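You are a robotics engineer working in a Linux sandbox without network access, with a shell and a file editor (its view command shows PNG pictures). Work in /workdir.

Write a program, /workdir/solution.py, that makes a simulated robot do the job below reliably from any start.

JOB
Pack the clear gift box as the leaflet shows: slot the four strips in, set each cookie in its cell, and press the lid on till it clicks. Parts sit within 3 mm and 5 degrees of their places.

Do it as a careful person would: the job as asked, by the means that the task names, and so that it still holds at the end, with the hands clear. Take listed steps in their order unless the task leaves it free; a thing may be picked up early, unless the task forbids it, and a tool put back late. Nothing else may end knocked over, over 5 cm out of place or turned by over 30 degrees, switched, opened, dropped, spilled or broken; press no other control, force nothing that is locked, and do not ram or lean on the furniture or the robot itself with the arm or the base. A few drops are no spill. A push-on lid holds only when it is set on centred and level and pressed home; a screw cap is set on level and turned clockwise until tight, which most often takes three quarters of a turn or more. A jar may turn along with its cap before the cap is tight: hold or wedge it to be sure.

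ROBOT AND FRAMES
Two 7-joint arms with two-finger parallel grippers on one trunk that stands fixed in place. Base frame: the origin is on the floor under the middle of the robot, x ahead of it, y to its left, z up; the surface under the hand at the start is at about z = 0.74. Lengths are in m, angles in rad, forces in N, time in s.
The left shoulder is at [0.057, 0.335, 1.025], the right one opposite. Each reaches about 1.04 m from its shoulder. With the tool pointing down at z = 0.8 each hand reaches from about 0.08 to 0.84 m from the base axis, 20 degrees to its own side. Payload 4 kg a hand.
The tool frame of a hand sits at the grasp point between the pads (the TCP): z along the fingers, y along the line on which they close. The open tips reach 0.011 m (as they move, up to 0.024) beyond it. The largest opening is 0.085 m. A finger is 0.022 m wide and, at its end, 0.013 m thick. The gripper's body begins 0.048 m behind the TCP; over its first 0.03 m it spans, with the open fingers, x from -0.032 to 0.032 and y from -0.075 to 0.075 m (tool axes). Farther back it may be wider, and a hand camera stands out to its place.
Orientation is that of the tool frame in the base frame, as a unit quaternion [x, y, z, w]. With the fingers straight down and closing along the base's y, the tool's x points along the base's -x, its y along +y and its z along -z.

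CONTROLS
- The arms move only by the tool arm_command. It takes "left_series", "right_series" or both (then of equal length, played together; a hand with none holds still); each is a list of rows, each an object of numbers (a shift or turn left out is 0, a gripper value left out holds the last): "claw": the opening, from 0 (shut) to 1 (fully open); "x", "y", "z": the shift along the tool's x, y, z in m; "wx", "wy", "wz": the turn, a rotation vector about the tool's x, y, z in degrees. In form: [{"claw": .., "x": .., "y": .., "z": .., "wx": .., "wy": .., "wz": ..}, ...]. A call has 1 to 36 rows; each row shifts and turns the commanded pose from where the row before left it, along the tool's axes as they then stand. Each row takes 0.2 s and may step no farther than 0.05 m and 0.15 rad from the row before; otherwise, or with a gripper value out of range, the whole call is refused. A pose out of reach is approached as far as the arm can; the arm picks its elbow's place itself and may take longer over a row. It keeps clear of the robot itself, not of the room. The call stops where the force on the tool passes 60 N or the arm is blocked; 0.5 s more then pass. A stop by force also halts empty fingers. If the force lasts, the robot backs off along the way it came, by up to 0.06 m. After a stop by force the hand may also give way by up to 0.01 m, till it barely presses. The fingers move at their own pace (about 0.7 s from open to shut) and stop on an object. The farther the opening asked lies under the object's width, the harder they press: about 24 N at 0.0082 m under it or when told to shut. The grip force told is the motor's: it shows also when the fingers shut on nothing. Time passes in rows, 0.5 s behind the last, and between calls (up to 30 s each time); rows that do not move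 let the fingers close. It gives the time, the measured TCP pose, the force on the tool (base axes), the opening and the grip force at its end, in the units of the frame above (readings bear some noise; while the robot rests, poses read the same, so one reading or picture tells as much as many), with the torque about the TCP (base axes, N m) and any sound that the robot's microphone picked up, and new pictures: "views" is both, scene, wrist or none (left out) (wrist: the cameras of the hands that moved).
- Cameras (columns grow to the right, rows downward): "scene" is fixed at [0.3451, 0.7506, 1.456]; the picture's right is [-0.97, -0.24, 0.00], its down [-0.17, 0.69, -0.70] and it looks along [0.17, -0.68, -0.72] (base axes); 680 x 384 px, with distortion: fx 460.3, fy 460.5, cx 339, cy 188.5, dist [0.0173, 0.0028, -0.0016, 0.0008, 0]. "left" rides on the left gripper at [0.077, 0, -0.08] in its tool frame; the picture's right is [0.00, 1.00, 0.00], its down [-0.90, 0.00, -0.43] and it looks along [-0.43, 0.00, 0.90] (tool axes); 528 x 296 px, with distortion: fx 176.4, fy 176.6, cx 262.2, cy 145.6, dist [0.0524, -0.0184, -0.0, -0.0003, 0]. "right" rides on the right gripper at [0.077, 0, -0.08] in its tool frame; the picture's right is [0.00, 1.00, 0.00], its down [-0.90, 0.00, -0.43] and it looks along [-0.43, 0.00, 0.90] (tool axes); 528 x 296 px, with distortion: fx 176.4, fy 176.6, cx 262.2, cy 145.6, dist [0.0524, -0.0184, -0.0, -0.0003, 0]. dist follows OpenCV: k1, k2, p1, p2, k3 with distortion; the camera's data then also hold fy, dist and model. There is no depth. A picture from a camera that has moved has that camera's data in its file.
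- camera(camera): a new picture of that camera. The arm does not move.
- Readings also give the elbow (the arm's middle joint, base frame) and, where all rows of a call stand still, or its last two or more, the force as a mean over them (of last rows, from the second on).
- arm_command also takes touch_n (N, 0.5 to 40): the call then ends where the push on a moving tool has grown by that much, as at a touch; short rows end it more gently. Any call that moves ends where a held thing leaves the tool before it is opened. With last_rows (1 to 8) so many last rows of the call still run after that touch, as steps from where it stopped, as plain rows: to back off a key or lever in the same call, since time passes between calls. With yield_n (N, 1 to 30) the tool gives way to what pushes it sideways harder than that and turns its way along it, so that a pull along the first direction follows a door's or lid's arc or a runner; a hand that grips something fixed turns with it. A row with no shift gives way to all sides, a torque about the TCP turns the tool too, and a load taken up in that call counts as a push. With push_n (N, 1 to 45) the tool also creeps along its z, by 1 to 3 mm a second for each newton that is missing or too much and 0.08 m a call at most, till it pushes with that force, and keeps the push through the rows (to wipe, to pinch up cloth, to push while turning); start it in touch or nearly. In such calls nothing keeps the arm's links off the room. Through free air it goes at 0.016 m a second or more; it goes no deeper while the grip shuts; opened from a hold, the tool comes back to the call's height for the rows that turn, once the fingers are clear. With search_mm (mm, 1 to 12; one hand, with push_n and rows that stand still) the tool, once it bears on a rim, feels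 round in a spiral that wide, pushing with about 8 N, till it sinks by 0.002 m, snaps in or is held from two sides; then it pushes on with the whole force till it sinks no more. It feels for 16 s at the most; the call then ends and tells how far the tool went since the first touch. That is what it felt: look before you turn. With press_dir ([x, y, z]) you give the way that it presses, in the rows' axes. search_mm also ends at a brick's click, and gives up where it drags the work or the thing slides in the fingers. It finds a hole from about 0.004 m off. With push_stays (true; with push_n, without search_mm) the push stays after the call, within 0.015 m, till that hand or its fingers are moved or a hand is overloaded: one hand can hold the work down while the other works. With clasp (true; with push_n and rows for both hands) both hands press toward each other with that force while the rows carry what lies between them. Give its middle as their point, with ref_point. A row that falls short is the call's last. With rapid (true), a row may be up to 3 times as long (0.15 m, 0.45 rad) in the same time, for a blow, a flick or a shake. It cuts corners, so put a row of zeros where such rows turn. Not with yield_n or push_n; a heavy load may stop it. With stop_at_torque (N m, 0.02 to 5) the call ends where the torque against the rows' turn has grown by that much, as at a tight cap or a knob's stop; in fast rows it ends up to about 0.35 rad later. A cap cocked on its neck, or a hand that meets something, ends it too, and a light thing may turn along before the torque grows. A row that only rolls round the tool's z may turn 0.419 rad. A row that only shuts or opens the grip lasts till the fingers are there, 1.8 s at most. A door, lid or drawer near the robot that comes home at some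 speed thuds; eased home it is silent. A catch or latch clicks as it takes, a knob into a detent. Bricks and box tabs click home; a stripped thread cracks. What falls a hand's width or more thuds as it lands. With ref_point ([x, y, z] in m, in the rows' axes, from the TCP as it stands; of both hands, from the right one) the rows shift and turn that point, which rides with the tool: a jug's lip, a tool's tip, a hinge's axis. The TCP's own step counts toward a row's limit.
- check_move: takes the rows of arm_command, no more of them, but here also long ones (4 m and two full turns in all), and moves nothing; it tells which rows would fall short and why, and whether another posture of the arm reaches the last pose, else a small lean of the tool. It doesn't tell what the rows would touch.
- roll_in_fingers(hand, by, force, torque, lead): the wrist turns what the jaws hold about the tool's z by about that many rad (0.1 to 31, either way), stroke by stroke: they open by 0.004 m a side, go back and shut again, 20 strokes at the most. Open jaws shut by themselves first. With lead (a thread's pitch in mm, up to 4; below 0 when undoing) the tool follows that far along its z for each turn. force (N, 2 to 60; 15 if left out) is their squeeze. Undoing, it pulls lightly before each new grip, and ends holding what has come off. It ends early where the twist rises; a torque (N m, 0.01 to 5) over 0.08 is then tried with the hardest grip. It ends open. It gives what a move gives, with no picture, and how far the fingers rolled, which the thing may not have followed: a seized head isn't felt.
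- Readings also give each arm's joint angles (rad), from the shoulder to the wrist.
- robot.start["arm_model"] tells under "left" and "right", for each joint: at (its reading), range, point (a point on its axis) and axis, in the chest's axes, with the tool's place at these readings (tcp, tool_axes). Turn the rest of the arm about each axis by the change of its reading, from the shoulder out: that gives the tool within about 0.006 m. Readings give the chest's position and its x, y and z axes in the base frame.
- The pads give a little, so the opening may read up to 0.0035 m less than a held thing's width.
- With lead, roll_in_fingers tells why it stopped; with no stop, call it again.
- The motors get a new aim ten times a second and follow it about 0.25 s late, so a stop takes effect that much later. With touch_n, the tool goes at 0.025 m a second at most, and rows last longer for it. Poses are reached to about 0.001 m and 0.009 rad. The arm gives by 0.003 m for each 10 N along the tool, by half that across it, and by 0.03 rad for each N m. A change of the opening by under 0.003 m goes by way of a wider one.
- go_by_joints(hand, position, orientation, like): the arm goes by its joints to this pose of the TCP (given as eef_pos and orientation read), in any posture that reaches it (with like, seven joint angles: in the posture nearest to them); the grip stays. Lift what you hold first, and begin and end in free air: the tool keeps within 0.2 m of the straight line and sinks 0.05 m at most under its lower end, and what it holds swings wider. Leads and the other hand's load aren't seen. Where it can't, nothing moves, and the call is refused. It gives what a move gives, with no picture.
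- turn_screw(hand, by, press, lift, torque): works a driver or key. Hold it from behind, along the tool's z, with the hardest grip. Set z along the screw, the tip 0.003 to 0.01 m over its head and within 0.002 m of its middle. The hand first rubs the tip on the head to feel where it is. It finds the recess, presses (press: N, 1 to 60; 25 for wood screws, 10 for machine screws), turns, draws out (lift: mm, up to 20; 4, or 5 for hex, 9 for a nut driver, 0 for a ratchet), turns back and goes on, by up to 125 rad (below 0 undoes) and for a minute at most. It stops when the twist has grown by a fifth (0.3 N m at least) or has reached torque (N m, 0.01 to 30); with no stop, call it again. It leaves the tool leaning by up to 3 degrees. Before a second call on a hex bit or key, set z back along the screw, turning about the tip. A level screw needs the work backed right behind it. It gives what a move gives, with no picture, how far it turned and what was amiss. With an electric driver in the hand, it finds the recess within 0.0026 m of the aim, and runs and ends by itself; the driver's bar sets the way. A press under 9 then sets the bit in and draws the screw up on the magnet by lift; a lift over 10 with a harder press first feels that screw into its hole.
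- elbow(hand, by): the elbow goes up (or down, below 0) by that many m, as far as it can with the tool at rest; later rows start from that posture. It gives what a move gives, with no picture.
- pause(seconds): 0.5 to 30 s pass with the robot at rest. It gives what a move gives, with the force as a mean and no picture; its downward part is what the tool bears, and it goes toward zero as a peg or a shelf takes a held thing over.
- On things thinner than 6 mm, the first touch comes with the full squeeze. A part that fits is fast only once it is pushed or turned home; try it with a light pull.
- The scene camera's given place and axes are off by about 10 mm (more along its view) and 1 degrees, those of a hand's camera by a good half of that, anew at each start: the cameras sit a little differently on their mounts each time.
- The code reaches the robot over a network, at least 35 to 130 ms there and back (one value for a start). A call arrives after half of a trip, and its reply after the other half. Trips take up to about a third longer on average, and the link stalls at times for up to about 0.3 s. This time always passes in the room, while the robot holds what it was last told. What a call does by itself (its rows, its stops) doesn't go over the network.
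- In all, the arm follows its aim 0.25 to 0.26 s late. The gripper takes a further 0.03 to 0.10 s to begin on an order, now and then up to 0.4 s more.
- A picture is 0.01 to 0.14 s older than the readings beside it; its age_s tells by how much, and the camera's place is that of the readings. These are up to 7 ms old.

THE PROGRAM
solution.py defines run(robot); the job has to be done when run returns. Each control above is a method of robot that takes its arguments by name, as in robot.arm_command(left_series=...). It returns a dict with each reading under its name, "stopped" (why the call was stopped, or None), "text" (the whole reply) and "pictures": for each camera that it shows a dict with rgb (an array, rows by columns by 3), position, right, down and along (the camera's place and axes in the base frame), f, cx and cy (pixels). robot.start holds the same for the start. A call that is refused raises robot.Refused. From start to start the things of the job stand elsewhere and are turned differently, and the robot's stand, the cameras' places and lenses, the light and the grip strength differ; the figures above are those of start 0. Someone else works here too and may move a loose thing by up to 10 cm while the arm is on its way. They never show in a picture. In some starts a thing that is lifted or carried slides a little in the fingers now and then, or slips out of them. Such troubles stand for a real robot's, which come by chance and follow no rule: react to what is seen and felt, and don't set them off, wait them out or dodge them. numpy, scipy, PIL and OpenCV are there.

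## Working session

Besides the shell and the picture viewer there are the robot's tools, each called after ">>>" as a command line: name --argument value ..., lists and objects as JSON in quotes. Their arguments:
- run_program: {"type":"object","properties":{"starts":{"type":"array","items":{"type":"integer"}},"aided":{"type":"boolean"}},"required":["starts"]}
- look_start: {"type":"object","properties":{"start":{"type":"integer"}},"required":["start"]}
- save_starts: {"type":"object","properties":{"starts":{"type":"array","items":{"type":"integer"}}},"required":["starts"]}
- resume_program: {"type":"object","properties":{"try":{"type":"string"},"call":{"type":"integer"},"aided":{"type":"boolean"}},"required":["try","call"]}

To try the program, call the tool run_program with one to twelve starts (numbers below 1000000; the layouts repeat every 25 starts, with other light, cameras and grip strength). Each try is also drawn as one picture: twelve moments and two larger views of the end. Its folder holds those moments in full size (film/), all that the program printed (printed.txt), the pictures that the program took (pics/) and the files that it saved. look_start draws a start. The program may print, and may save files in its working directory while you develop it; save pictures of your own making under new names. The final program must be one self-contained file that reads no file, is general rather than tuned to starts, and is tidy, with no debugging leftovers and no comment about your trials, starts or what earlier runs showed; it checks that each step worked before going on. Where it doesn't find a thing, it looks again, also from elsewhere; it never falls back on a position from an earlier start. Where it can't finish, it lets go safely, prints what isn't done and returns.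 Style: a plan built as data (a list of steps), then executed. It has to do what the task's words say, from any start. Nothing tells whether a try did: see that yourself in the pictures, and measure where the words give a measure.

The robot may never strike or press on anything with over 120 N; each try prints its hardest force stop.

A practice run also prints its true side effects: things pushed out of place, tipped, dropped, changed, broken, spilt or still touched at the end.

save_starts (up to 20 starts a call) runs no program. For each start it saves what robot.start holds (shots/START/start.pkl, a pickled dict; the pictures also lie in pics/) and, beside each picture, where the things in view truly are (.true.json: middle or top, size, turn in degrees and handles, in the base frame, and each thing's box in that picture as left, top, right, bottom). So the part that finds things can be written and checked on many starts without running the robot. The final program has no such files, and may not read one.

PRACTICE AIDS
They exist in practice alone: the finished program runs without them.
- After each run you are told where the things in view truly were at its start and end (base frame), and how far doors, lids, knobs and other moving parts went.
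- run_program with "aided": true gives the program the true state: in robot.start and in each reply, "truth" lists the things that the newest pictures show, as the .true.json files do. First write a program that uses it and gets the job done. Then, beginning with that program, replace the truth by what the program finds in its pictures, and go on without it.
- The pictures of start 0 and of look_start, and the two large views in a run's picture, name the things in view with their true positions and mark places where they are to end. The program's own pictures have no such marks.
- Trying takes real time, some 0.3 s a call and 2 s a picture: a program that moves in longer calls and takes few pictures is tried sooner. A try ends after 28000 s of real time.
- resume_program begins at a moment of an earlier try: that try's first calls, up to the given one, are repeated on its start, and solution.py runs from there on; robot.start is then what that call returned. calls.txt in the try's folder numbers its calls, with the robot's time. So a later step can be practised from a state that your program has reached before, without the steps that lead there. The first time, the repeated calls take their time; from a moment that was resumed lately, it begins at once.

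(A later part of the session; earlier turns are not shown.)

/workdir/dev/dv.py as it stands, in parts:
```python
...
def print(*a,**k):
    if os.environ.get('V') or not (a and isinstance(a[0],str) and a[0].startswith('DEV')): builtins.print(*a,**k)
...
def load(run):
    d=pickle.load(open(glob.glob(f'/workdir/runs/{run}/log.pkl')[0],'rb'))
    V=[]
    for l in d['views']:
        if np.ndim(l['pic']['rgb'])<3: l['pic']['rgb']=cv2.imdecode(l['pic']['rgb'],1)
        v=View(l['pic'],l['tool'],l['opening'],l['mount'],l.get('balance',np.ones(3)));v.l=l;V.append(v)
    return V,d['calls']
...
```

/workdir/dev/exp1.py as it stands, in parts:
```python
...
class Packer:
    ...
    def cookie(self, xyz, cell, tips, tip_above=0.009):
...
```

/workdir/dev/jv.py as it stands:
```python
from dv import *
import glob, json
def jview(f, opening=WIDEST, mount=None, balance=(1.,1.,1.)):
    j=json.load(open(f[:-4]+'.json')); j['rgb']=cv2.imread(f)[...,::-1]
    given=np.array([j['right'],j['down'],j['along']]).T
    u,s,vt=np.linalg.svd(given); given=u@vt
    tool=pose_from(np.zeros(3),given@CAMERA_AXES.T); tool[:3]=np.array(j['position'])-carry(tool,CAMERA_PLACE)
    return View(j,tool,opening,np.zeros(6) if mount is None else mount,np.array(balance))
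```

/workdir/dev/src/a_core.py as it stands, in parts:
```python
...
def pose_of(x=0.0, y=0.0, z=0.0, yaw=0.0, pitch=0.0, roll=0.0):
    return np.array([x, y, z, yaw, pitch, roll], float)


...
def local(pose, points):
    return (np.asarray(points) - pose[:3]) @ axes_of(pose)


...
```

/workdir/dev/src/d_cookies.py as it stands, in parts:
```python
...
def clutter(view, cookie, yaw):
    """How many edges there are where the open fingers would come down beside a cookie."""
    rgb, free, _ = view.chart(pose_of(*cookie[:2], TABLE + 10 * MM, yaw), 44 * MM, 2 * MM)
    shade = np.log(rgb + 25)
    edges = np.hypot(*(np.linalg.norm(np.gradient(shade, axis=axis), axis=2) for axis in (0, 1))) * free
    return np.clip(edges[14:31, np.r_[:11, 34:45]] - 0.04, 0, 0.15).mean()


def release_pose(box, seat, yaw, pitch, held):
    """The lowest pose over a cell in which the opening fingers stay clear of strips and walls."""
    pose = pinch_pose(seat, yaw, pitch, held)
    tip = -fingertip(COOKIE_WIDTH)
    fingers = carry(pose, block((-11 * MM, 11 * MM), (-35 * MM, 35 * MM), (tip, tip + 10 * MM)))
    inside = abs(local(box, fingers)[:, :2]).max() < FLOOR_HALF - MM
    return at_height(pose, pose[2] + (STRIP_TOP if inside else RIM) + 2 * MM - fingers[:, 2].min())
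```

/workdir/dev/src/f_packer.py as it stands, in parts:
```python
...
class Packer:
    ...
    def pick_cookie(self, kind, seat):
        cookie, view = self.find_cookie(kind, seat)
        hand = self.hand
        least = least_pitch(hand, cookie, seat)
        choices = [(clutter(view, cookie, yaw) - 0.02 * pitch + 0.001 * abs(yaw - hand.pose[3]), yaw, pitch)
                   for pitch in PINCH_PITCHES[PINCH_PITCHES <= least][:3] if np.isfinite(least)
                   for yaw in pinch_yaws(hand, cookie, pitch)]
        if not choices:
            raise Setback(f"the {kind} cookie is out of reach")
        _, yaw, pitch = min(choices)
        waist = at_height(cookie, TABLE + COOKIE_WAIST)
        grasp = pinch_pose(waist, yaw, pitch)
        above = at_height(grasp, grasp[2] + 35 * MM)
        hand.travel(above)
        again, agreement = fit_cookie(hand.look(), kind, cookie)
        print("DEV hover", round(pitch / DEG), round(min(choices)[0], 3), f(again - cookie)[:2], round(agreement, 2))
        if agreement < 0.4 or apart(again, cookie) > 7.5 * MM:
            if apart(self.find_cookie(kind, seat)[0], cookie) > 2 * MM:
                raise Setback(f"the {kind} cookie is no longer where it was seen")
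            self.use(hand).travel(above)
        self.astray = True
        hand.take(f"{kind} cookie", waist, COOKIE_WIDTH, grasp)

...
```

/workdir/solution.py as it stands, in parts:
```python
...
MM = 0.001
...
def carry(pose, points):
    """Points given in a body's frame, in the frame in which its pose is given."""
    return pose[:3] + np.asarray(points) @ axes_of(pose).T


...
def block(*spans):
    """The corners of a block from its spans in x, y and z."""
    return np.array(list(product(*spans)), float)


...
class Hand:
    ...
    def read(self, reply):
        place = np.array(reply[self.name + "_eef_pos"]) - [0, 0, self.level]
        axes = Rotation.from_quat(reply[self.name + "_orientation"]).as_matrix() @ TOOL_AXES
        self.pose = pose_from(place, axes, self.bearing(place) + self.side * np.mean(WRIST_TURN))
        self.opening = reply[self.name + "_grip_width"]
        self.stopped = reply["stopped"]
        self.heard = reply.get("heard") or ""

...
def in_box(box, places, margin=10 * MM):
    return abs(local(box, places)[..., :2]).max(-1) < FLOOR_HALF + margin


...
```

```bash
cd /workdir/dev; sed -n 1,300p src/f_packer.py
```

```text
# ---------------------------------------------------------------- the work

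LOOKOUTS = [np.array(spot) for spot in product((0.38, 0.64), (-0.22, -0.02, 0.18, 0.38))]
SURVEY = [(np.array(spot), height) for height, spots in (
    (0.3, [(0.38, -0.02), (0.38, -0.22), (0.64, -0.22), (0.64, -0.02), (0.68, 0.14), (0.38, 0.18)]),
    (0.24, [(x, y) for y in (0.06, -0.12, -0.3) for x in (0.3, 0.51, 0.72)])) for spot in spots]
ENTRY_SHIFTS = np.array([0, 0, 0.7, -0.7, 0, 1.4, -1.4, 0.7, -0.7, 2, -2]) * MM
LID_SHIFTS = np.array([(0, 0), (1.8, 0), (-1.8, 0), (0, 1.8), (0, -1.8)]) * MM


def f(p): return np.r_[(p[:3]*1000).round(1),(p[3:]/DEG).round(1)]  # DEV


class Packer:
    """The steps of the job, and what has been seen of the table so far."""

    def __init__(self, robot):
        self.left, self.right = Hand(robot, "left"), Hand(robot, "right")
        self.hand = self.left
        self.box = pose_of(0.47, 0.16, FLOOR)
        self.strips = []
        self.rack = None
        self.lid = None
        self.astray = False
        self.scattered = False
        self.leeway = 45 * MM
        self.survey = cycle(SURVEY)
        self.sightings = {kind: [] for kind in COOKIES}

    def use(self, hand):
        """Make a hand the working one, with the other out of its way."""
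        if hand is not self.hand:
            self.hand.park()
            self.hand = hand
        return hand

    def search(self, name, first, spot):
        """Look from a place, then from the lookouts round about, until a thing is spotted."""
        for place in [first] + sorted(LOOKOUTS, key=lambda lookout: apart(lookout, first)):
            found = spot(self.hand.look_down(place, 0.3), place)
            if found is not None:
                return found
        raise Setback(f"no {name} was found")

    def take_postures(self):
        for hand in (self.right, self.left):
            hand.take_posture()
            hand.grip(WIDEST)
            hand.park()

    def withdraw(self):
        """Put back whatever is still held, and take the hands away."""
        for hand in (self.left, self.right):
            if hand.load:
                self.use(hand).put_back()
        self.hand.park()

    # ------------------------------------------------------------ the box

    def find_box(self):
        """Search for the box; a sighting counts once it is borne out from right above."""
        def confirmed(view, around):
            for _ in range(3):
                box = spot_box(view, around, self.box[3], self.strips)
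                if box is None or apart(box, view.eye) < 0.05:
                    return box
                view, around = self.hand.look_down(box, 0.3), box
            return None

        self.box = self.search("box", self.box, confirmed)

    def calibrate(self, name):
        self.use(getattr(self, name))
        self.find_box()
        self.box = calibrate(self.hand, self.box)

    def see_box(self, yaw=None):
        """Measure the box's pose afresh; gives the view."""
        hand = self.hand
        for _ in range(3):
            if yaw is None:
                view = hand.look_down(self.box, 0.235)
            else:
                hand.travel(hand.viewpoint(carry(pose_of(*self.box[:3], yaw), [-0.045, 0, 0]), 0.21, yaw))
                view = hand.look()
            box = fit_box(view, self.box, self.strips)
            if box is not None:
                self.box = box
                return view
            self.find_box()
        raise Setback("the box could not be measured")

    def box_stands(self, view):
        """Whether a close view shows the box where it was measured."""
        shapes = self.strips if len(self.strips) > 2 else [BOX]
        box, agreement = fit([view], shapes, self.box, [0.005, 0.005, 0, 0.05, 0, 0], (4, 2.5))
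        print("DEV stands", f(box - self.box)[[0, 1, 3]], round(agreement, 2))
        return agreement > 0.68 and apart(box, self.box) < 3.5 * MM

    def approach_box(self, pose, yaw=None):
        """Carry the load to a pose over the box, and see that the box has not shifted meanwhile; gives the view."""
        hand, measured = self.hand, self.box
        hand.travel(pose, step=0.025)
        view = hand.look()
        hand.check_load()
        if not self.box_stands(view):
            self.see_box(yaw)
            if apart(self.box, measured) > MM:
                raise Setback("the box has shifted")
            hand.travel(pose, step=0.025)
        return view

    # ------------------------------------------------------------ strips

    def sight_strip(self, strip):
        """Hover over an upright strip and measure it closely."""
        hand = self.hand
        hand.travel(hand.leaning(compose(strip, pose_of(z=32 * MM))), opening=STRIP_OPENING)
        strip, agreement = fit([hand.look()], [STRIP], strip, [0.005, 0.005, 0, 0.05, 0, 0], (10, 5, 2.5))
        print("DEV strip", f(strip), round(agreement, 2))
        if agreement < 0.5:
            raise Setback("the strip is no longer where it was seen")
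        return strip

    def take_upright_strip(self, strip):
        hand = self.hand
        self.rack = self.sight_strip(hand.facing(pose_of(*strip[:5])))
        self.astray = True
        hand.take("strip", self.rack, STRIP_WIDTH, hand.leaning(compose(self.rack, inverse(STRIP_HELD))))

    def take_flat_strip(self, slab, side, along):
        """Take a flat strip across its width, some way from its middle; its edge on one side is to become its top."""
        hand = self.hand
        low_edge = max(slab[2] - abs(np.sin(slab[5])) * STRIP_HEIGHT / 2, TABLE + 2 * MM)
        grasp = hand.facing(compose(pose_of(*slab[:2], low_edge, *slab[3:5]), pose_of(along, 0, SLAB_DEPTH)))
        hand.travel(hand.leaning(at_height(grasp, max(grasp[2] + 15 * MM, HOVER))), opening=SLAB_OPENING)
        hand.take("strip", on_edge(pose_of(*slab[:5]), side), STRIP_HEIGHT, hand.leaning(grasp))

    def rest_strip(self):
        """Lay a flat strip across a corner of the box's rim, where its middle is free; gives its pose."""
        hand = self.hand
        yaw = hand.yaws(self.box, self.box[3] + QUARTER / 2, QUARTER)[0]
        slab = compose(pose_of(*self.box[:2], RIM + STRIP_WIDTH / 2, yaw), pose_of(y=56 * MM))
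        hand.load.source = compose(slab, pose_of(-hand.load.held[0], 0, SLAB_DEPTH))
        hand.put_back()
        return slab

    def pick_racked_strip(self, near, up):
        """Look across the strips that stand near a pose, and take one with its notches the right way."""
        hand = self.hand
        bearing = hand.bearing(near)
        yaw = max(nearest_angle(near[3] + QUARTER, bearing, np.pi), bearing + 10 * DEG)
        for back in (0.07, 0.13, 0.19, 0.02):
            spot = carry(pose_of(*near[:3], yaw), [-back, 0, 0])
            hand.travel(hand.viewpoint(spot, 0.2, yaw, 12 * DEG), opening=WIDEST)
            view = hand.look()
            for strip in sorted(standing_strips(view, near), key=lambda pose: apart(pose, view.eye)):
                if not in_box(self.box, strip[:3], 25 * MM) and notches_up(view, strip) == up:
                    self.take_upright_strip(strip)
                    return hand.load
        return None

    def get_at_strip(self, slab, views, up):
        """Take a fallen strip by its middle, or else move it to where that is easier; gives its pose."""
        side = np.copysign(1, slab[5])
        verdicts = [notches_up(view, on_edge(slab, side)) for view in (views[:2] if upright(slab) else views[2:])]
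        notched = next((verdict for verdict in verdicts if verdict is not None), None)
        taken = crowding(views[2], slab, self.box, self.strips)
        grasp = (taken.max(1) + 1.5 * abs(SLAB_GRASPS)).argmin()
        print("DEV room", *verdicts, SLAB_GRASPS[grasp], taken[grasp].round(2), taken.mean(0).round(2))
        try:
            if upright(slab) and notched == up:
                self.take_upright_strip(on_edge(slab, side))
                return slab
            if abs(slab[5]) < 35 * DEG and taken[grasp].max() < 0.2:
                self.take_flat_strip(slab, side if notched == up else -side, SLAB_GRASPS[grasp])
                well_held = notched is not None and abs(SLAB_GRASPS[grasp]) < 15 * MM and abs(slab[5]) < 17 * DEG
                return slab if well_held else self.rest_strip()
        except Setback:
            self.hand.back_off()
        return self.slide_strip(slab, *taken[:3].mean(0))

    def slide_strip(self, slab, right, left):
        """Topple a fallen strip, or slide it toward the side that is less taken; gives its rough pose."""
        flat = abs(slab[5]) < 17 * DEG
        way = np.copysign(1, right - left - np.sin(2 * slab[5]) * (not flat)) * axes_of(levelled(slab))[:, 1]
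        length = (7 + 15 * abs(right - left) if flat else 22) * MM
        height = carry(pose_of(roll=slab[5]), SLAB.corners)[:, 2].max()
        top = slab + pose_of(*(8 if upright(slab) else 4) * MM * way[:2], height)
        self.hand.drag(top, length * way, 0, 0, push_n=4)
        return slab + pose_of(*0.7 * length * way[:2])

    def slide_box_from(self, slab):
        """Slide the box a little away from a strip that has fallen so close to it that the fingers have no room."""
        place = local(self.box, slab[:3])[:2]
        length = min(FLOOR_HALF + 62 * MM - abs(place).max(), self.leeway)
        if length > 8 * MM and slab[2] < STRIP_TOP and not in_box(self.box, slab[:3], 3 * MM):
            start = self.box
            self.box = compose(start, pose_of(*-length * np.trunc(place / abs(place).max())))
            self.leeway -= length
            self.hand.drag(start, self.box - start, 0, 0, push_n=4)
            self.see_box()

    def pick_fallen_strip(self, places, up):
        """Look from some places for a strip that has fallen, and take it."""
        hand = self.hand
        slab = fallen_strip([hand.look_down(place, 0.24) for place in places], self.box, self.strips)
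        for _ in range(5):
            if slab is None:
                return None
            self.slide_box_from(slab)
            views = [hand.look_down(compose(levelled(slab), pose_of(y=y)), 0.24) for y in (-0.07, 0.07, 0)]
            slab = fallen_strip(views, self.box, self.strips)
            if slab is not None and apart(slab, views[-1].eye) < 0.04:
                slab = self.get_at_strip(slab, views, up)
            if hand.load:
                return hand.load
        raise Setback("the fallen strip cannot be got at")

    def pick_strip(self, up):
        """Take the strip that was dropped on the way from the rack to the box, or else one from the rack."""
        def pick_seen(view, around):
            bars = [bar for bar in red_bars(view, around, 0.3) if not is_slotted(bar, self.box, self.strips)]
            for bar in bars:
                places = [compose(bar, pose_of(y=y)) for y in (-0.04, 0.04)]
                if self.rack is not None and self.pick_fallen_strip(places, up):
                    return self.hand.load
            return self.pick_racked_strip(bars[0], up) if bars else None

        if self.astray and self.pick_fallen_strip(np.linspace(self.rack, self.box, 4), up):
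            return
        if self.rack is None or not self.pick_racked_strip(self.rack, up):
            self.search("strip", self.box + pose_of(0.1, 0.05), pick_seen)

    def turn_strip(self):
        """Pass a flat strip to the right hand, which turns it on edge by one end, and take it back."""
        left, right = self.left, self.right
        flat = left.load.held
        middle = compose(EXCHANGE, pose_of(*carry(flat, [0, 0, -STRIP_HEIGHT / 2]) * [1, 0, 1]))
        vice = compose(middle, pose_of(STRIP_HALF + 4 * MM, pitch=-QUARTER)) - pose_of(yaw=4 * QUARTER)
        rolls = [compose(vice, pose_of(yaw=turn)) for turn in np.linspace(-np.sign(flat[1]) * QUARTER, 0, 14)]
        left.travel(EXCHANGE)
        try:
            right.travel(compose(rolls[0], pose_of(z=0.05)), opening=STRIP_OPENING)
            right.go(rolls[0], step=0.01)
            right.close_on("strip", middle, STRIP_WIDTH)
            left.release(SLAB_OPENING)
            left.go(compose(middle, pose_of(z=0.06)), step=0.02)
            right.go(*rolls[1:])
            strip = self.sight_strip(compose(middle, pose_of(z=STRIP_HEIGHT / 2)))
            left.go(compose(strip, inverse(STRIP_HELD)), step=0.01)
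            left.close_on("strip", strip, STRIP_WIDTH)
            left.load.source = compose(self.rack, inverse(STRIP_HELD))
        finally:
            right.release(STRIP_OPENING)
            right.go(compose(right.aim, pose_of(z=0.06)), step=0.02)
            right.park()

    def strip_in_hand(self, view):
        self.hand.check_load()
        guess = compose(view.tool, pose_of(z=self.hand.load.held[2]))
        strip, agreement = fit([view], [STRIP], guess, [0.005, 0.001, 0, 0, 0, 0], (10, 5, 2.5))  # ONLYPOSE
        print("DEV held", f(compose(inverse(view.tool), strip)), round(agreement, 2))
        return compose(inverse(view.tool), strip)

    def feel_home(self, home):
        """Lower the strip, shifting along it while it catches on the rim or a notch; False if it never goes in."""
        hand, entry = self.hand, home[2] + RIM - FLOOR
        for shift in ENTRY_SHIFTS:
            pose = compose(home, pose_of(shift))
            hand.go(at_height(pose, max(hand.aim[2], entry) + 3 * MM), step=4 * MM)
            hand.lower(pose, entry - 5 * MM, touch=2, step=MM)
            print("DEV entry", f(hand.pose - home), hand.stopped is not None)
            if not hand.stopped:
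                gap = hand.lower(pose, home[2] - 4 * MM, touch=4) - 4 * MM
                print("DEV home", f(hand.pose - home), hand.force)
                if gap < 7 * MM:
                    return True
        return False

    def slot_strip(self, up, turn, side):
        """Slot a strip with its notches up or down into the grooves on one side of the box's middle."""
        hand = self.use(self.left)
        if not hand.load:
            self.pick_strip(up)
        if hand.load.width > STRIP_WIDTH:
            self.turn_strip()
        yaw = hand.yaws(self.box, self.box[3] + turn, np.pi)[0]
        held = self.strip_in_hand(self.see_box(yaw))
        seat = compose(self.box, groove(turn, side))
        seat[3] = nearest_angle(seat[3], yaw, np.pi)
        above = at_height(compose(seat, inverse(held)), RIM + STRIP_HEIGHT + 18 * MM)
        held = self.strip_in_hand(self.approach_box(above, yaw))
        if not self.feel_home(compose(seat, inverse(held))):
            hand.put_back()
            self.find_box()
            raise Setback("the strip does not go into its grooves")
        self.strips.append(slotted(turn, side))
        self.astray = False
        hand.release(14 * MM)
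```

```bash
cd /workdir/dev; sed -n '/^def in_box/,/^$/p;/^def block/,/^$/p;/^def fingertip/,/^$/p' src/*.py; grep -n "^RIM\|^FLOOR\|^COOKIE_OPENING\|^COOKIE_BOUND\|^BOX_HALF" src/*.py; cat src/*.py > /tmp/m.py; python - <<'E'
import pickle, sys, numpy as np
sys.path.insert(0,"/tmp"); import m
from scipy.spatial.transform import Rotation as R
np.set_printoptions(precision=4, suppress=True, linewidth=200)
L = pickle.load(open("../runs/068_start321/log.pkl","rb"))
box = m.pose_of(0.48,0.0114,m.FLOOR,np.radians(95))
for i in (49,50,57,58):
    r = L["calls"][i-1][2]; A = R.from_quat(r["right_orientation"]).as_matrix(); p=np.array(r["right_eef_pos"])
    tips=[p+A@[x,y,0.02] for x in(-.011,.011) for y in (-.038,.038)]
    print(i,p,"closing axis",A[:,1],r["right_grip_width"],r["right_wrist_force"],str(r["stopped"])[:50]); print("   tips in box frame",[ (m.local(box,t)*1000).round().tolist() for t in tips], "tip z",tips[0][2].round(4))
print("rim",m.RIM,"half",m.FLOOR_HALF)
E
```

```text
def block(*spans):
    """The corners of a block from its spans in x, y and z."""
    return np.array(list(product(*spans)), float)

def fingertip(opening):
    """How far the fingertips reach beyond the TCP at an opening."""
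    return np.sqrt((57 * MM) ** 2 - (opening / 2 - 6.5 * MM) ** 2) - 32.9 * MM

def in_box(box, places, margin=10 * MM):
    return abs(local(box, places)[..., :2]).max(-1) < FLOOR_HALF + margin

src/b_box.py:3:FLOOR = TABLE + 4 * MM
src/b_box.py:4:FLOOR_HALF = 77.2 * MM
src/b_box.py:5:FLOOR_TINT = np.array([1.04, 1.01, 0.95])
src/b_box.py:6:RIM = TABLE + 36 * MM
src/d_cookies.py:7:COOKIE_OPENING = 50 * MM
src/d_cookies.py:8:COOKIE_BOUND = 0.36
49 [ 0.4027 -0.1033  0.7965] closing axis [0.7074 0.7068 0.0045] 0.0504 [0.4, 0.6, 1.6] stopped in row 5 (right hand): the force on the to
   tips in box frame [[-140.0, 109.0, 32.0], [-91.0, 51.0, 33.0], [-123.0, 123.0, 32.0], [-75.0, 65.0, 33.0]] tip z 0.7763
50 [ 0.4027 -0.1033  0.7964] closing axis [0.7074 0.7068 0.0045] 0.0501 [-1.2, -0.5, -0.2] stopped in row 3 (right hand): the force on the to
   tips in box frame [[-140.0, 109.0, 32.0], [-91.0, 51.0, 33.0], [-123.0, 123.0, 32.0], [-75.0, 65.0, 33.0]] tip z 0.7762
57 [ 0.4022 -0.1037  0.7968] closing axis [ 0.7075  0.7068 -0.0008] 0.05 [0.8, -1.4, 0.8] stopped in row 5 (right hand): the force on the to
   tips in box frame [[-141.0, 110.0, 33.0], [-92.0, 51.0, 33.0], [-124.0, 124.0, 33.0], [-75.0, 66.0, 33.0]] tip z 0.7768
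58 [ 0.4023 -0.1036  0.7968] closing axis [ 0.7075  0.7068 -0.0008] 0.05 [-0.5, -0.5, 1.1] stopped in row 3 (right hand): the force on the to
   tips in box frame [[-141.0, 110.0, 33.0], [-92.0, 51.0, 33.0], [-124.0, 124.0, 33.0], [-75.0, 65.0, 33.0]] tip z 0.7768
rim 0.776 half 0.0772
```

```bash
cd /workdir/dev; python - <<'E'
p="src/d_cookies.py"; t=open(p).read()
t=t.replace('''def release_pose(''','''def over_box(box, cookie, yaw):
    """Whether an open finger would come down on the box beside a cookie."""
    corners = block((-11, 11), (-38, 38), (0,)) * MM
    return in_box(box, carry(pose_of(*cookie[:3], yaw), corners)).any()


def release_pose(''',1); open(p,"w").write(t)
p="src/f_packer.py"; t=open(p).read()
old='''[(clutter(view, cookie, yaw) - 0.02 * pitch + 0.001 * abs(yaw - hand.pose[3]), yaw, pitch)
'''
new='''[(over_box(self.box, cookie, yaw) + clutter(view, cookie, yaw)
                    - 0.02 * pitch + 0.001 * abs(yaw - hand.pose[3]), yaw, pitch)
'''
assert old in t; open(p,"w").write(t.replace(old,new))
E
python mkfinal.py final_v17.py; rm -rf src_v17; cp -r src src_v17; python - <<'E'
import numpy as np, final_v17 as m
box=m.pose_of(0.48,0.0114,m.FLOOR,np.radians(95)); c=m.pose_of(0.4027,-0.1029,m.COOKIE_FOOT)
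print({y: float(m.over_box(box,c,np.radians(y))+0.01) for y in range(-90,91,15)})
print(m.over_box(box,m.pose_of(0.53,-0.185,m.COOKIE_FOOT),0.3))
E
cp final_v17.py ../solution.py; cd ..; for r in 064 065 063 062; do for d in runs/${r}_*; do echo "$d $(wc -l < $d/calls.txt) $(date -r $d/solution.py +%T) $(date -r $d/calls.txt +%T) $(date -r $d/film.png +%T)"; done; done | head -32
```

```text
undefined set()
never read {None, '_', '__init__'}
unused in top_edge {'eye'}
unused in top_and_ends {'eye'}
unused in lid_edge {'eye'}
1579 lines; over 120: 0 max 120
{-90: 0.01, -75: 0.01, -60: 1.01, -45: 1.01, -30: 1.01, -15: 1.01, 0: 1.01, 15: 1.01, 30: 0.01, 45: 0.01, 60: 0.01, 75: 0.01, 90: 0.01}
False
runs/064_start309 334 06:08:14 00:00:00 00:00:00
runs/064_start310 318 06:08:12 00:00:00 00:00:00
runs/064_start311 326 06:08:14 00:00:00 00:00:00
runs/064_start312 370 06:08:47 00:00:00 00:00:00
runs/064_start313 304 06:08:13 00:00:00 00:00:00
runs/064_start314 309 06:08:47 00:00:00 00:00:00
runs/065_start560 271 06:30:41 00:00:00 00:00:00
runs/065_start561 305 06:30:40 00:00:00 00:00:00
runs/065_start562 277 06:31:30 00:00:00 00:00:00
runs/065_start563 312 06:31:39 00:00:00 00:00:00
runs/065_start564 283 06:31:40 00:00:00 00:00:00
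runs/065_start565 281 06:31:38 00:00:00 00:00:00
runs/065_start566 326 06:30:41 00:00:00 00:00:00
runs/065_start567 291 06:32:27 00:00:00 00:00:00
runs/065_start568 273 06:32:17 00:00:00 00:00:00
runs/065_start569 299 06:32:22 00:00:00 00:00:00
runs/065_start570 325 06:32:27 00:00:00 00:00:00
runs/065_start571 510 06:30:42 00:00:00 00:00:00
runs/063_start548 282 05:39:36 00:00:00 00:00:00
runs/063_start549 307 05:39:01 00:00:00 00:00:00
runs/063_start550 276 05:40:13 00:00:00 00:00:00
runs/063_start551 297 05:40:12 00:00:00 00:00:00
runs/063_start552 271 05:39:35 00:00:00 00:00:00
runs/063_start553 395 05:39:00 00:00:00 00:00:00
runs/063_start554 329 05:39:37 00:00:00 00:00:00
runs/063_start555 273 05:39:33 00:00:00 00:00:00
runs/063_start556 292 05:39:01 00:00:00 00:00:00
runs/063_start557 312 05:40:13 00:00:00 00:00:00
runs/063_start558 291 05:40:10 00:00:00 00:00:00
runs/063_start559 341 05:39:00 00:00:00 00:00:00
runs/062_start260 342 05:16:37 00:00:00 00:00:00
runs/062_start307 397 05:16:37 00:00:00 00:00:00
```

>>> run_program --starts '[572,573,574,575,576,577,578,579,580,581]'

```text
start 572: the program ran to its end; ended at 635 s after 295 calls; force stops 0; side effects: none; picture: runs/069_start572/film.png
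truly, at the start (base frame, m): clear gift box middle [0.44, -0.021, 0.758], turned -165.0 degrees; red divider strip middle [0.567, 0.073, 0.76], turned -90.0 degrees; red divider strip middle [0.6, 0.073, 0.76], turned -90.0 degrees; red divider strip middle [0.633, 0.073, 0.76], turned -90.0 degrees; red divider strip middle [0.666, 0.073, 0.76], turned -90.0 degrees; white sugar cookie middle [0.636, -0.216, 0.757], turned 135.0 degrees; yellow pineapple cookie middle [0.401, -0.318, 0.753], turned 129.0 degrees; yellow pineapple cookie middle [0.382, -0.232, 0.757], turned 106.0 degrees; yellow pineapple cookie middle [0.558, -0.245, 0.757], turned -55.0 degrees; yellow pineapple cookie middle [0.735, -0.327, 0.753], turned 23.0 degrees; brown cocoa cookie middle [0.32, -0.292, 0.753], turned -167.0 degrees; brown cocoa cookie middle [0.654, -0.332, 0.753], turned -43.0 degrees; brown cocoa cookie middle [0.497, -0.213, 0.757], turned -79.0 degrees; brown cocoa cookie middle [0.521, -0.339, 0.753], turned 99.0 degrees; clear square lid middle [0.41, 0.194, 0.76], turned -96.0 degrees; wooden strip rack middle [0.616, 0.073, 0.749], turned -90.0 degrees
truly, at the end (base frame, m): clear gift box middle [0.437, -0.022, 0.758], turned -165.0 degrees; red divider strip middle [0.412, -0.029, 0.756], turned -75.0 degrees; red divider strip middle [0.463, -0.015, 0.756], turned -75.0 degrees; red divider strip middle [0.431, 0.003, 0.756], turned -165.0 degrees; red divider strip middle [0.444, -0.048, 0.756], turned -165.0 degrees; yellow pineapple cookie middle [0.386, -0.035, 0.757], turned -168.0 degrees; yellow pineapple cookie middle [0.45, -0.074, 0.757], turned 69.0 degrees; yellow pineapple cookie middle [0.424, 0.029, 0.757], turned -59.0 degrees; yellow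 pineapple cookie middle [0.489, -0.01, 0.757], turned 36.0 degrees; brown cocoa cookie middle [0.371, 0.016, 0.757], turned -167.0 degrees; brown cocoa cookie middle [0.476, 0.043, 0.757], turned -50.0 degrees; brown cocoa cookie middle [0.502, -0.058, 0.757], turned -76.0 degrees; brown cocoa cookie middle [0.399, -0.086, 0.757], turned 97.0 degrees; clear square lid middle [0.437, -0.022, 0.787], turned -75.0 degrees; yellow fluted disc middle [0.397, -0.431, 0.761], turned -90.0 degrees; yellow fluted disc middle [0.397, -0.517, 0.761], turned -90.0 degrees
The box is packed and shut.

start 573: the program ran to its end; ended at 664 s after 299 calls; force stops 0; side effects: none; picture: runs/069_start573/film.png
truly, at the start (base frame, m): 
truly, at the end (base frame, m): clear gift box middle [0.414, 0.123, 0.758], turned -94.0 degrees; red divider strip middle [0.388, 0.124, 0.756], turned -94.0 degrees; red divider strip middle [0.441, 0.121, 0.756], turned -94.0 degrees; red divider strip middle [0.416, 0.15, 0.756], turned 176.0 degrees; red divider strip middle [0.413, 0.096, 0.756], turned 176.0 degrees; white sugar cookie middle [0.413, 0.123, 0.757], turned -101.0 degrees; yellow pineapple cookie middle [0.468, 0.12, 0.757], turned 159.0 degrees; yellow pineapple cookie middle [0.361, 0.127, 0.757], turned -20.0 degrees; yellow pineapple cookie middle [0.418, 0.177, 0.757], turned -143.0 degrees; yellow pineapple cookie middle [0.411, 0.069, 0.757], turned 141.0 degrees; brown cocoa cookie middle [0.47, 0.173, 0.757], turned 12.0 degrees; brown cocoa cookie middle [0.365, 0.18, 0.757], turned -57.0 degrees; brown cocoa cookie middle [0.358, 0.074, 0.757], turned -104.0 degrees; brown cocoa cookie middle [0.465, 0.067, 0.757], turned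 -30.0 degrees; clear square lid middle [0.414, 0.123, 0.787], turned 176.0 degrees; green dotted ring middle [0.397, -0.453, 0.765], turned -90.0 degrees
The box is packed and shut.

start 574: the program ran to its end; ended at 657 s after 301 calls; force stops 0; side effects: none; picture: runs/069_start574/film.png
truly, at the start (base frame, m): 
truly, at the end (base frame, m): clear gift box middle [0.469, 0.067, 0.758], turned -98.0 degrees; red divider strip middle [0.443, 0.071, 0.756], turned -98.0 degrees; red divider strip middle [0.495, 0.064, 0.756], turned -98.0 degrees; red divider strip middle [0.473, 0.093, 0.756], turned 172.0 degrees; red divider strip middle [0.465, 0.041, 0.756], turned 172.0 degrees; yellow pineapple cookie middle [0.461, 0.014, 0.757], turned 142.0 degrees; yellow pineapple cookie middle [0.415, 0.075, 0.757], turned -139.0 degrees; yellow pineapple cookie middle [0.477, 0.121, 0.757], turned -143.0 degrees; yellow pineapple cookie middle [0.521, 0.06, 0.757], turned 93.0 degrees; brown cocoa cookie middle [0.41, 0.022, 0.757], turned 80.0 degrees; brown cocoa cookie middle [0.515, 0.008, 0.757], turned -104.0 degrees; brown cocoa cookie middle [0.422, 0.128, 0.757], turned 88.0 degrees; brown cocoa cookie middle [0.529, 0.113, 0.757], turned -24.0 degrees; clear square lid middle [0.469, 0.067, 0.787], turned -98.0 degrees; yellow fluted disc middle [0.447, -0.467, 0.761], turned -90.0 degrees; yellow fluted disc middle [0.447, -0.381, 0.761], turned -90.0 degrees
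set a yellow cookie in cell (0, 1): the yellow cookie is no longer where it was seen
The box is packed and shut.

start 575: the program ran to its end; ended at 625 s after 283 calls; force stops 0; side effects: none; picture: runs/069_start575/film.png
truly, at the start (base frame, m): clear gift box middle [0.453, 0.119, 0.758], turned -87.0 degrees; red divider strip middle [0.632, 0.225, 0.76], turned -72.0 degrees; red divider strip middle [0.664, 0.235, 0.76], turned -72.0 degrees; red divider strip middle [0.695, 0.245, 0.76], turned -72.0 degrees; red divider strip middle [0.727, 0.255, 0.76], turned -72.0 degrees; white sugar cookie middle [0.371, -0.147, 0.753], turned -7.0 degrees; yellow pineapple cookie middle [0.556, -0.184, 0.753], turned 94.0 degrees; yellow pineapple cookie middle [0.568, -0.008, 0.757], turned -157.0 degrees; yellow pineapple cookie middle [0.686, 0.074, 0.753], turned -41.0 degrees; yellow pineapple cookie middle [0.622, 0.092, 0.753], turned 75.0 degrees; brown cocoa cookie middle [0.447, -0.039, 0.757], turned 90.0 degrees; brown cocoa cookie middle [0.435, -0.188, 0.753], turned -86.0 degrees; brown cocoa cookie middle [0.692, -0.021, 0.757], turned 144.0 degrees; brown cocoa cookie middle [0.78, -0.119, 0.753], turned -171.0 degrees; clear square lid middle [0.495, 0.342, 0.76], turned 2.0 degrees; wooden strip rack middle [0.679, 0.24, 0.749], turned -72.0 degrees
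truly, at the end (base frame, m): clear gift box middle [0.45, 0.119, 0.758], turned -87.0 degrees; red divider strip middle [0.423, 0.117, 0.756], turned -87.0 degrees; red divider strip middle [0.476, 0.12, 0.756], turned -87.0 degrees; red divider strip middle [0.448, 0.145, 0.756], turned 3.0 degrees; red divider strip middle [0.451, 0.092, 0.756], turned 3.0 degrees; white sugar cookie middle [0.45, 0.118, 0.757], turned -3.0 degrees; yellow pineapple cookie middle [0.446, 0.172, 0.757], turned 16.0 degrees; yellow pineapple cookie middle [0.502, 0.121, 0.757], turned -154.0 degrees; yellow pineapple cookie middle [0.397, 0.116, 0.757], turned -54.0 degrees; yellow pineapple cookie middle [0.452, 0.065, 0.757], turned 123.0 degrees; brown cocoa cookie middle [0.398, 0.063, 0.757], turned 90.0 degrees; brown cocoa cookie middle [0.393, 0.169, 0.757], turned -92.0 degrees; brown cocoa cookie middle [0.499, 0.173, 0.757], turned 137.0 degrees; brown cocoa cookie middle [0.505, 0.068, 0.757], turned -170.0 degrees; clear square lid middle [0.45, 0.119, 0.787], turned 3.0 degrees; green dotted ring middle [0.447, -0.453, 0.765], turned -90.0 degrees
The box is packed and shut.

start 576: the program ran to its end; ended at 662 s after 293 calls; force stops 0; side effects: none; picture: runs/069_start576/film.png
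truly, at the start (base frame, m): clear gift box middle [0.358, -0.011, 0.758], turned -90.0 degrees; red divider strip middle [0.521, 0.102, 0.76], turned -76.0 degrees; red divider strip middle [0.553, 0.11, 0.76], turned -76.0 degrees; red divider strip middle [0.585, 0.118, 0.76], turned -76.0 degrees; red divider strip middle [0.617, 0.127, 0.76], turned -76.0 degrees; white sugar cookie middle [0.499, -0.011, 0.753], turned 19.0 degrees; yellow pineapple cookie middle [0.565, -0.187, 0.757], turned -25.0 degrees; yellow pineapple cookie middle [0.381, -0.21, 0.757], turned 165.0 degrees; yellow pineapple cookie middle [0.329, -0.327, 0.753], turned -138.0 degrees; yellow pineapple cookie middle [0.452, -0.181, 0.757], turned -130.0 degrees; brown cocoa cookie middle [0.264, -0.259, 0.753], turned 110.0 degrees; brown cocoa cookie middle [0.725, -0.28, 0.753], turned -175.0 degrees; brown cocoa cookie middle [0.512, -0.331, 0.753], turned 151.0 degrees; brown cocoa cookie middle [0.636, -0.327, 0.753], turned -167.0 degrees; clear square lid middle [0.361, 0.188, 0.76], turned -96.0 degrees; wooden strip rack middle [0.569, 0.114, 0.749], turned -76.0 degrees
truly, at the end (base frame, m): clear gift box middle [0.358, -0.01, 0.758], turned -90.0 degrees; red divider strip middle [0.332, -0.01, 0.756], turned -90.0 degrees; red divider strip middle [0.385, -0.01, 0.756], turned -90.0 degrees; red divider strip middle [0.358, 0.017, 0.756], turned 0.0 degrees; red divider strip middle [0.358, -0.036, 0.756], turned 0.0 degrees; white sugar cookie middle [0.357, -0.009, 0.757], turned 17.0 degrees; yellow pineapple cookie middle [0.358, -0.064, 0.757], turned -43.0 degrees; yellow pineapple cookie middle [0.358, 0.043, 0.757], turned 109.0 degrees; yellow pineapple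 cookie middle [0.305, -0.01, 0.757], turned -163.0 degrees; yellow pineapple cookie middle [0.411, -0.011, 0.757], turned -76.0 degrees; brown cocoa cookie middle [0.41, 0.045, 0.757], turned 111.0 degrees; brown cocoa cookie middle [0.41, -0.064, 0.757], turned -178.0 degrees; brown cocoa cookie middle [0.305, 0.043, 0.757], turned 139.0 degrees; brown cocoa cookie middle [0.304, -0.064, 0.757], turned -165.0 degrees; clear square lid middle [0.358, -0.01, 0.787], turned -90.0 degrees; yellow fluted disc middle [0.347, -0.431, 0.761], turned -90.0 degrees
The box is packed and shut.

start 577: the program ran to its end; ended at 660 s after 305 calls; force stops 0; side effects: none; picture: runs/069_start577/film.png
truly, at the start (base frame, m): clear gift box middle [0.426, 0.082, 0.758], turned -98.0 degrees; red divider strip middle [0.557, 0.163, 0.76], turned -98.0 degrees; red divider strip middle [0.59, 0.158, 0.76], turned -98.0 degrees; red divider strip middle [0.623, 0.154, 0.76], turned -98.0 degrees; red divider strip middle [0.655, 0.15, 0.76], turned -98.0 degrees; white sugar cookie middle [0.494, -0.134, 0.757], turned -116.0 degrees; yellow pineapple cookie middle [0.553, 0.038, 0.753], turned -177.0 degrees; yellow pineapple cookie middle [0.372, -0.233, 0.753], turned 81.0 degrees; yellow pineapple cookie middle [0.768, -0.18, 0.753], turned -115.0 degrees; yellow pineapple cookie middle [0.549, -0.234, 0.753], turned -146.0 degrees; brown cocoa cookie middle [0.368, -0.091, 0.757], turned 46.0 degrees; brown cocoa cookie middle [0.415, -0.153, 0.757], turned 81.0 degrees; brown cocoa cookie middle [0.635, -0.249, 0.753], turned -65.0 degrees; brown cocoa cookie middle [0.651, 0.015, 0.753], turned -39.0 degrees; clear square lid middle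 [0.419, 0.302, 0.76], turned 5.0 degrees; long cookie tray middle [0.508, -0.107, 0.744], turned -90.0 degrees
truly, at the end (base frame, m): clear gift box middle [0.428, 0.079, 0.758], turned -99.0 degrees; red divider strip middle [0.402, 0.083, 0.756], turned -99.0 degrees; red divider strip middle [0.454, 0.075, 0.756], turned -99.0 degrees; red divider strip middle [0.432, 0.105, 0.756], turned 171.0 degrees; red divider strip middle [0.424, 0.052, 0.756], turned -9.0 degrees; white sugar cookie middle [0.429, 0.077, 0.757], turned -122.0 degrees; yellow pineapple cookie middle [0.48, 0.071, 0.757], turned 162.0 degrees; yellow pineapple cookie middle [0.437, 0.131, 0.757], turned 144.0 degrees; yellow pineapple cookie middle [0.419, 0.027, 0.757], turned -69.0 degrees; yellow pineapple cookie middle [0.375, 0.087, 0.757], turned -149.0 degrees; brown cocoa cookie middle [0.383, 0.14, 0.757], turned 54.0 degrees; brown cocoa cookie middle [0.367, 0.034, 0.757], turned 73.0 degrees; brown cocoa cookie middle [0.488, 0.123, 0.757], turned -61.0 degrees; brown cocoa cookie middle [0.471, 0.02, 0.757], turned -42.0 degrees; clear square lid middle [0.428, 0.079, 0.787], turned -9.0 degrees; green dotted ring middle [0.397, -0.503, 0.765], turned -90.0 degrees
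slot in the near strip, notches up: the left arm was stopped: stopped in row 7 (left hand): the held thing left the tool; the commanded pose is now the measured one
The box is packed and shut.

start 578: the program ran to its end; ended at 743 s after 319 calls; force stops 0; side effects: none; picture: runs/069_start578/film.png
truly, at the start (base frame, m): 
truly, at the end (base frame, m): clear gift box middle [0.528, 0.083, 0.758], turned -100.0 degrees; red divider strip middle [0.502, 0.087, 0.756], turned -100.0 degrees; red divider strip middle [0.554, 0.078, 0.756], turned -100.0 degrees; red divider strip middle [0.533, 0.109, 0.756], turned -10.0 degrees; red divider strip middle [0.524, 0.057, 0.756], turned -10.0 degrees; white sugar cookie middle [0.527, 0.083, 0.757], turned 171.0 degrees; yellow pineapple cookie middle [0.58, 0.074, 0.757], turned -40.0 degrees; yellow pineapple cookie middle [0.519, 0.031, 0.757], turned -69.0 degrees; yellow pineapple cookie middle [0.475, 0.091, 0.757], turned -93.0 degrees; yellow pineapple cookie middle [0.536, 0.135, 0.757], turned -30.0 degrees; brown cocoa cookie middle [0.571, 0.022, 0.757], turned 114.0 degrees; brown cocoa cookie middle [0.486, 0.145, 0.757], turned -171.0 degrees; brown cocoa cookie middle [0.466, 0.039, 0.757], turned 76.0 degrees; brown cocoa cookie middle [0.589, 0.126, 0.757], turned 16.0 degrees; clear square lid middle [0.528, 0.083, 0.787], turned -10.0 degrees; green dotted ring middle [0.497, -0.503, 0.765], turned -90.0 degrees
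The box is packed and shut.

start 579: the program ran to its end; ended at 620 s after 277 calls; force stops 0; side effects: none; picture: runs/069_start579/film.png
truly, at the start (base frame, m): clear gift box middle [0.373, 0.056, 0.758], turned -113.0 degrees; red divider strip middle [0.528, 0.182, 0.76], turned -108.0 degrees; red divider strip middle [0.56, 0.172, 0.76], turned -108.0 degrees; red divider strip middle [0.591, 0.162, 0.76], turned -108.0 degrees; red divider strip middle [0.623, 0.152, 0.76], turned -108.0 degrees; white sugar cookie middle [0.262, -0.09, 0.753], turned -108.0 degrees; yellow pineapple cookie middle [0.548, -0.202, 0.757], turned 31.0 degrees; yellow pineapple cookie middle [0.462, -0.18, 0.757], turned 98.0 degrees; yellow pineapple cookie middle [0.725, -0.189, 0.753], turned 96.0 degrees; yellow pineapple cookie middle [0.577, 0.019, 0.753], turned 135.0 degrees; brown cocoa cookie middle [0.395, -0.122, 0.757], turned 66.0 degrees; brown cocoa cookie middle [0.346, -0.273, 0.753], turned 109.0 degrees; brown cocoa cookie middle [0.65, -0.012, 0.753], turned 125.0 degrees; brown cocoa cookie middle [0.437, -0.272, 0.753], turned -68.0 degrees; clear square lid middle [0.38, 0.274, 0.76], turned 175.0 degrees; long cookie tray middle [0.458, -0.157, 0.744], turned -90.0 degrees
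truly, at the end (base frame, m): clear gift box middle [0.374, 0.054, 0.758], turned -113.0 degrees; red divider strip middle [0.35, 0.065, 0.756], turned -113.0 degrees; red divider strip middle [0.399, 0.044, 0.756], turned -113.0 degrees; red divider strip middle [0.385, 0.078, 0.756], turned -23.0 degrees; red divider strip middle [0.364, 0.03, 0.756], turned -23.0 degrees; white sugar cookie middle [0.376, 0.054, 0.757], turned -109.0 degrees; yellow pineapple cookie middle [0.325, 0.075, 0.757], turned 75.0 degrees; yellow pineapple cookie middle [0.424, 0.032, 0.757], turned 127.0 degrees; yellow pineapple cookie middle [0.352, 0.004, 0.757], turned 33.0 degrees; yellow pineapple cookie middle [0.396, 0.103, 0.757], turned 136.0 degrees; brown cocoa cookie middle [0.347, 0.125, 0.757], turned 63.0 degrees; brown cocoa cookie middle [0.403, -0.016, 0.757], turned 116.0 degrees; brown cocoa cookie middle [0.304, 0.027, 0.757], turned 130.0 degrees; brown cocoa cookie middle [0.445, 0.081, 0.757], turned -64.0 degrees; clear square lid middle [0.374, 0.054, 0.787], turned 157.0 degrees; yellow fluted disc middle [0.347, -0.467, 0.761], turned -90.0 degrees
The box is packed and shut.

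start 580: the program ran to its end; ended at 622 s after 295 calls; force stops 0; side effects: none; picture: runs/069_start580/film.png
truly, at the start (base frame, m): 
truly, at the end (base frame, m): clear gift box middle [0.355, 0.069, 0.758], turned -91.0 degrees; red divider strip middle [0.328, 0.07, 0.756], turned -91.0 degrees; red divider strip middle [0.381, 0.069, 0.756], turned -91.0 degrees; red divider strip middle [0.356, 0.095, 0.756], turned 179.0 degrees; red divider strip middle [0.354, 0.042, 0.756], turned 179.0 degrees; white sugar cookie middle [0.355, 0.069, 0.757], turned 145.0 degrees; yellow pineapple cookie middle [0.409, 0.069, 0.757], turned 112.0 degrees; yellow pineapple cookie middle [0.356, 0.123, 0.757], turned -153.0 degrees; yellow pineapple cookie middle [0.302, 0.071, 0.757], turned 14.0 degrees; yellow pineapple cookie middle [0.354, 0.016, 0.757], turned 58.0 degrees; brown cocoa cookie middle [0.41, 0.122, 0.757], turned 104.0 degrees; brown cocoa cookie middle [0.303, 0.123, 0.757], turned -152.0 degrees; brown cocoa cookie middle [0.301, 0.018, 0.757], turned 12.0 degrees; brown cocoa cookie middle [0.407, 0.015, 0.757], turned 115.0 degrees; clear square lid middle [0.355, 0.069, 0.787], turned -91.0 degrees; green dotted ring middle [0.347, -0.503, 0.765], turned -90.0 degrees
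slot in the near strip, notches up: the left arm was stopped: stopped in row 7 (left hand): the held thing left the tool; the commanded pose is now the measured one
press down the left strip, notches down: the strip's top is not at its height
The box is packed and shut.

start 581: the program ran to its end; ended at 738 s after 339 calls; force stops 0; side effects: none; picture: runs/069_start581/film.png
truly, at the start (base frame, m): 
truly, at the end (base frame, m): clear gift box middle [0.41, 0.022, 0.758], turned -94.0 degrees; red divider strip middle [0.384, 0.024, 0.756], turned -94.0 degrees; red divider strip middle [0.436, 0.02, 0.756], turned -94.0 degrees; red divider strip middle [0.412, 0.049, 0.756], turned 176.0 degrees; red divider strip middle [0.408, -0.004, 0.756], turned -4.0 degrees; white sugar cookie middle [0.409, 0.022, 0.757], turned 45.0 degrees; yellow pineapple cookie middle [0.356, 0.025, 0.757], turned -121.0 degrees; yellow pineapple cookie middle [0.462, 0.017, 0.757], turned 82.0 degrees; yellow pineapple cookie middle [0.406, -0.031, 0.757], turned -76.0 degrees; yellow pineapple cookie middle [0.413, 0.075, 0.757], turned 26.0 degrees; brown cocoa cookie middle [0.467, 0.072, 0.757], turned 99.0 degrees; brown cocoa cookie middle [0.459, -0.034, 0.757], turned -10.0 degrees; brown cocoa cookie middle [0.361, 0.079, 0.757], turned -127.0 degrees; brown cocoa cookie middle [0.352, -0.027, 0.757], turned -5.0 degrees; clear square lid middle [0.41, 0.022, 0.787], turned -94.0 degrees; yellow fluted disc middle [0.397, -0.467, 0.761], turned -90.0 degrees
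slot in the right strip, notches down: the left arm was stopped: stopped in row 7 (left hand): the held thing left the tool; the commanded pose is now the measured one
The box is packed and shut.
```

```bash
cd /workdir; cmp solution.py runs/069_start572/solution.py && echo "solution.py is the file that ran"; grep -c "DEV\|pickle\|open(" solution.py; ls runs/069_start572; for d in runs/069_start*; do echo "$d clicks: $(grep -ci click $d/calls.txt) thuds: $(grep -ci thud $d/calls.txt)"; done; cd dev; OMP_NUM_THREADS=1 timeout 150 python through.py '069_start*' 2>&1 | cut -c1-200
```

```text
solution.py is the file that ran
0
calls.txt
film
film.png
pics
printed.txt
solution.py
runs/069_start572 clicks: 0 thuds: 0
runs/069_start573 clicks: 0 thuds: 0
runs/069_start574 clicks: 0 thuds: 0
runs/069_start575 clicks: 0 thuds: 0
runs/069_start576 clicks: 0 thuds: 0
runs/069_start577 clicks: 0 thuds: 0
runs/069_start578 clicks: 0 thuds: 0
runs/069_start579 clicks: 0 thuds: 0
runs/069_start580 clicks: 0 thuds: 0
runs/069_start581 clicks: 0 thuds: 0
069_start572 cal 1.00 thru 0.87 0.7mm wrong [0.46 0.54 0.56] | cookies max 1.8 white 0.7 | knob 0.6 1.00
069_start573 cal 0.98 thru 0.86 0.8mm wrong [0.46 0.49 0.56] | cookies max 1.7 white 1.5 | knob 1.7 1.00
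069_start574 cal 0.99 thru 0.90 0.6mm wrong [0.49 0.54 0.62] | cookies max 2.0 white 0.8 | knob 0.9 1.00
069_start575 cal 0.99 thru 0.90 0.5mm wrong [0.45 0.49 0.54] | cookies max 1.5 white 0.9 | knob 1.0 1.00
069_start576 cal 1.00 thru 0.88 1.0mm wrong [0.47 0.48 0.59] | cookies max 1.7 white 0.9 | knob 0.7 1.00
069_start577 cal 0.98 thru 0.89 0.6mm wrong [0.49 0.54 0.55] | cookies max 2.1 white 1.4 | knob 0.7 1.00
069_start578 cal 0.99 thru 0.90 1.3mm wrong [0.47 0.5  0.55] | cookies max 1.4 white 0.7 | knob 2.4 0.62
069_start579 cal 0.99 thru 0.89 1.2mm wrong [0.43 0.49 0.5 ] | cookies max 1.6 white 1.0 | knob 0.8 1.00
069_start580 cal 0.97 thru 0.86 0.7mm wrong [0.49 0.52 0.53] | cookies max 1.3 white 1.0 | knob 0.1 1.00
069_start581 cal 0.99 thru 0.88 0.9mm wrong [0.45 0.47 0.56] | cookies max 2.1 white 1.2 | knob 0.7 1.00
```

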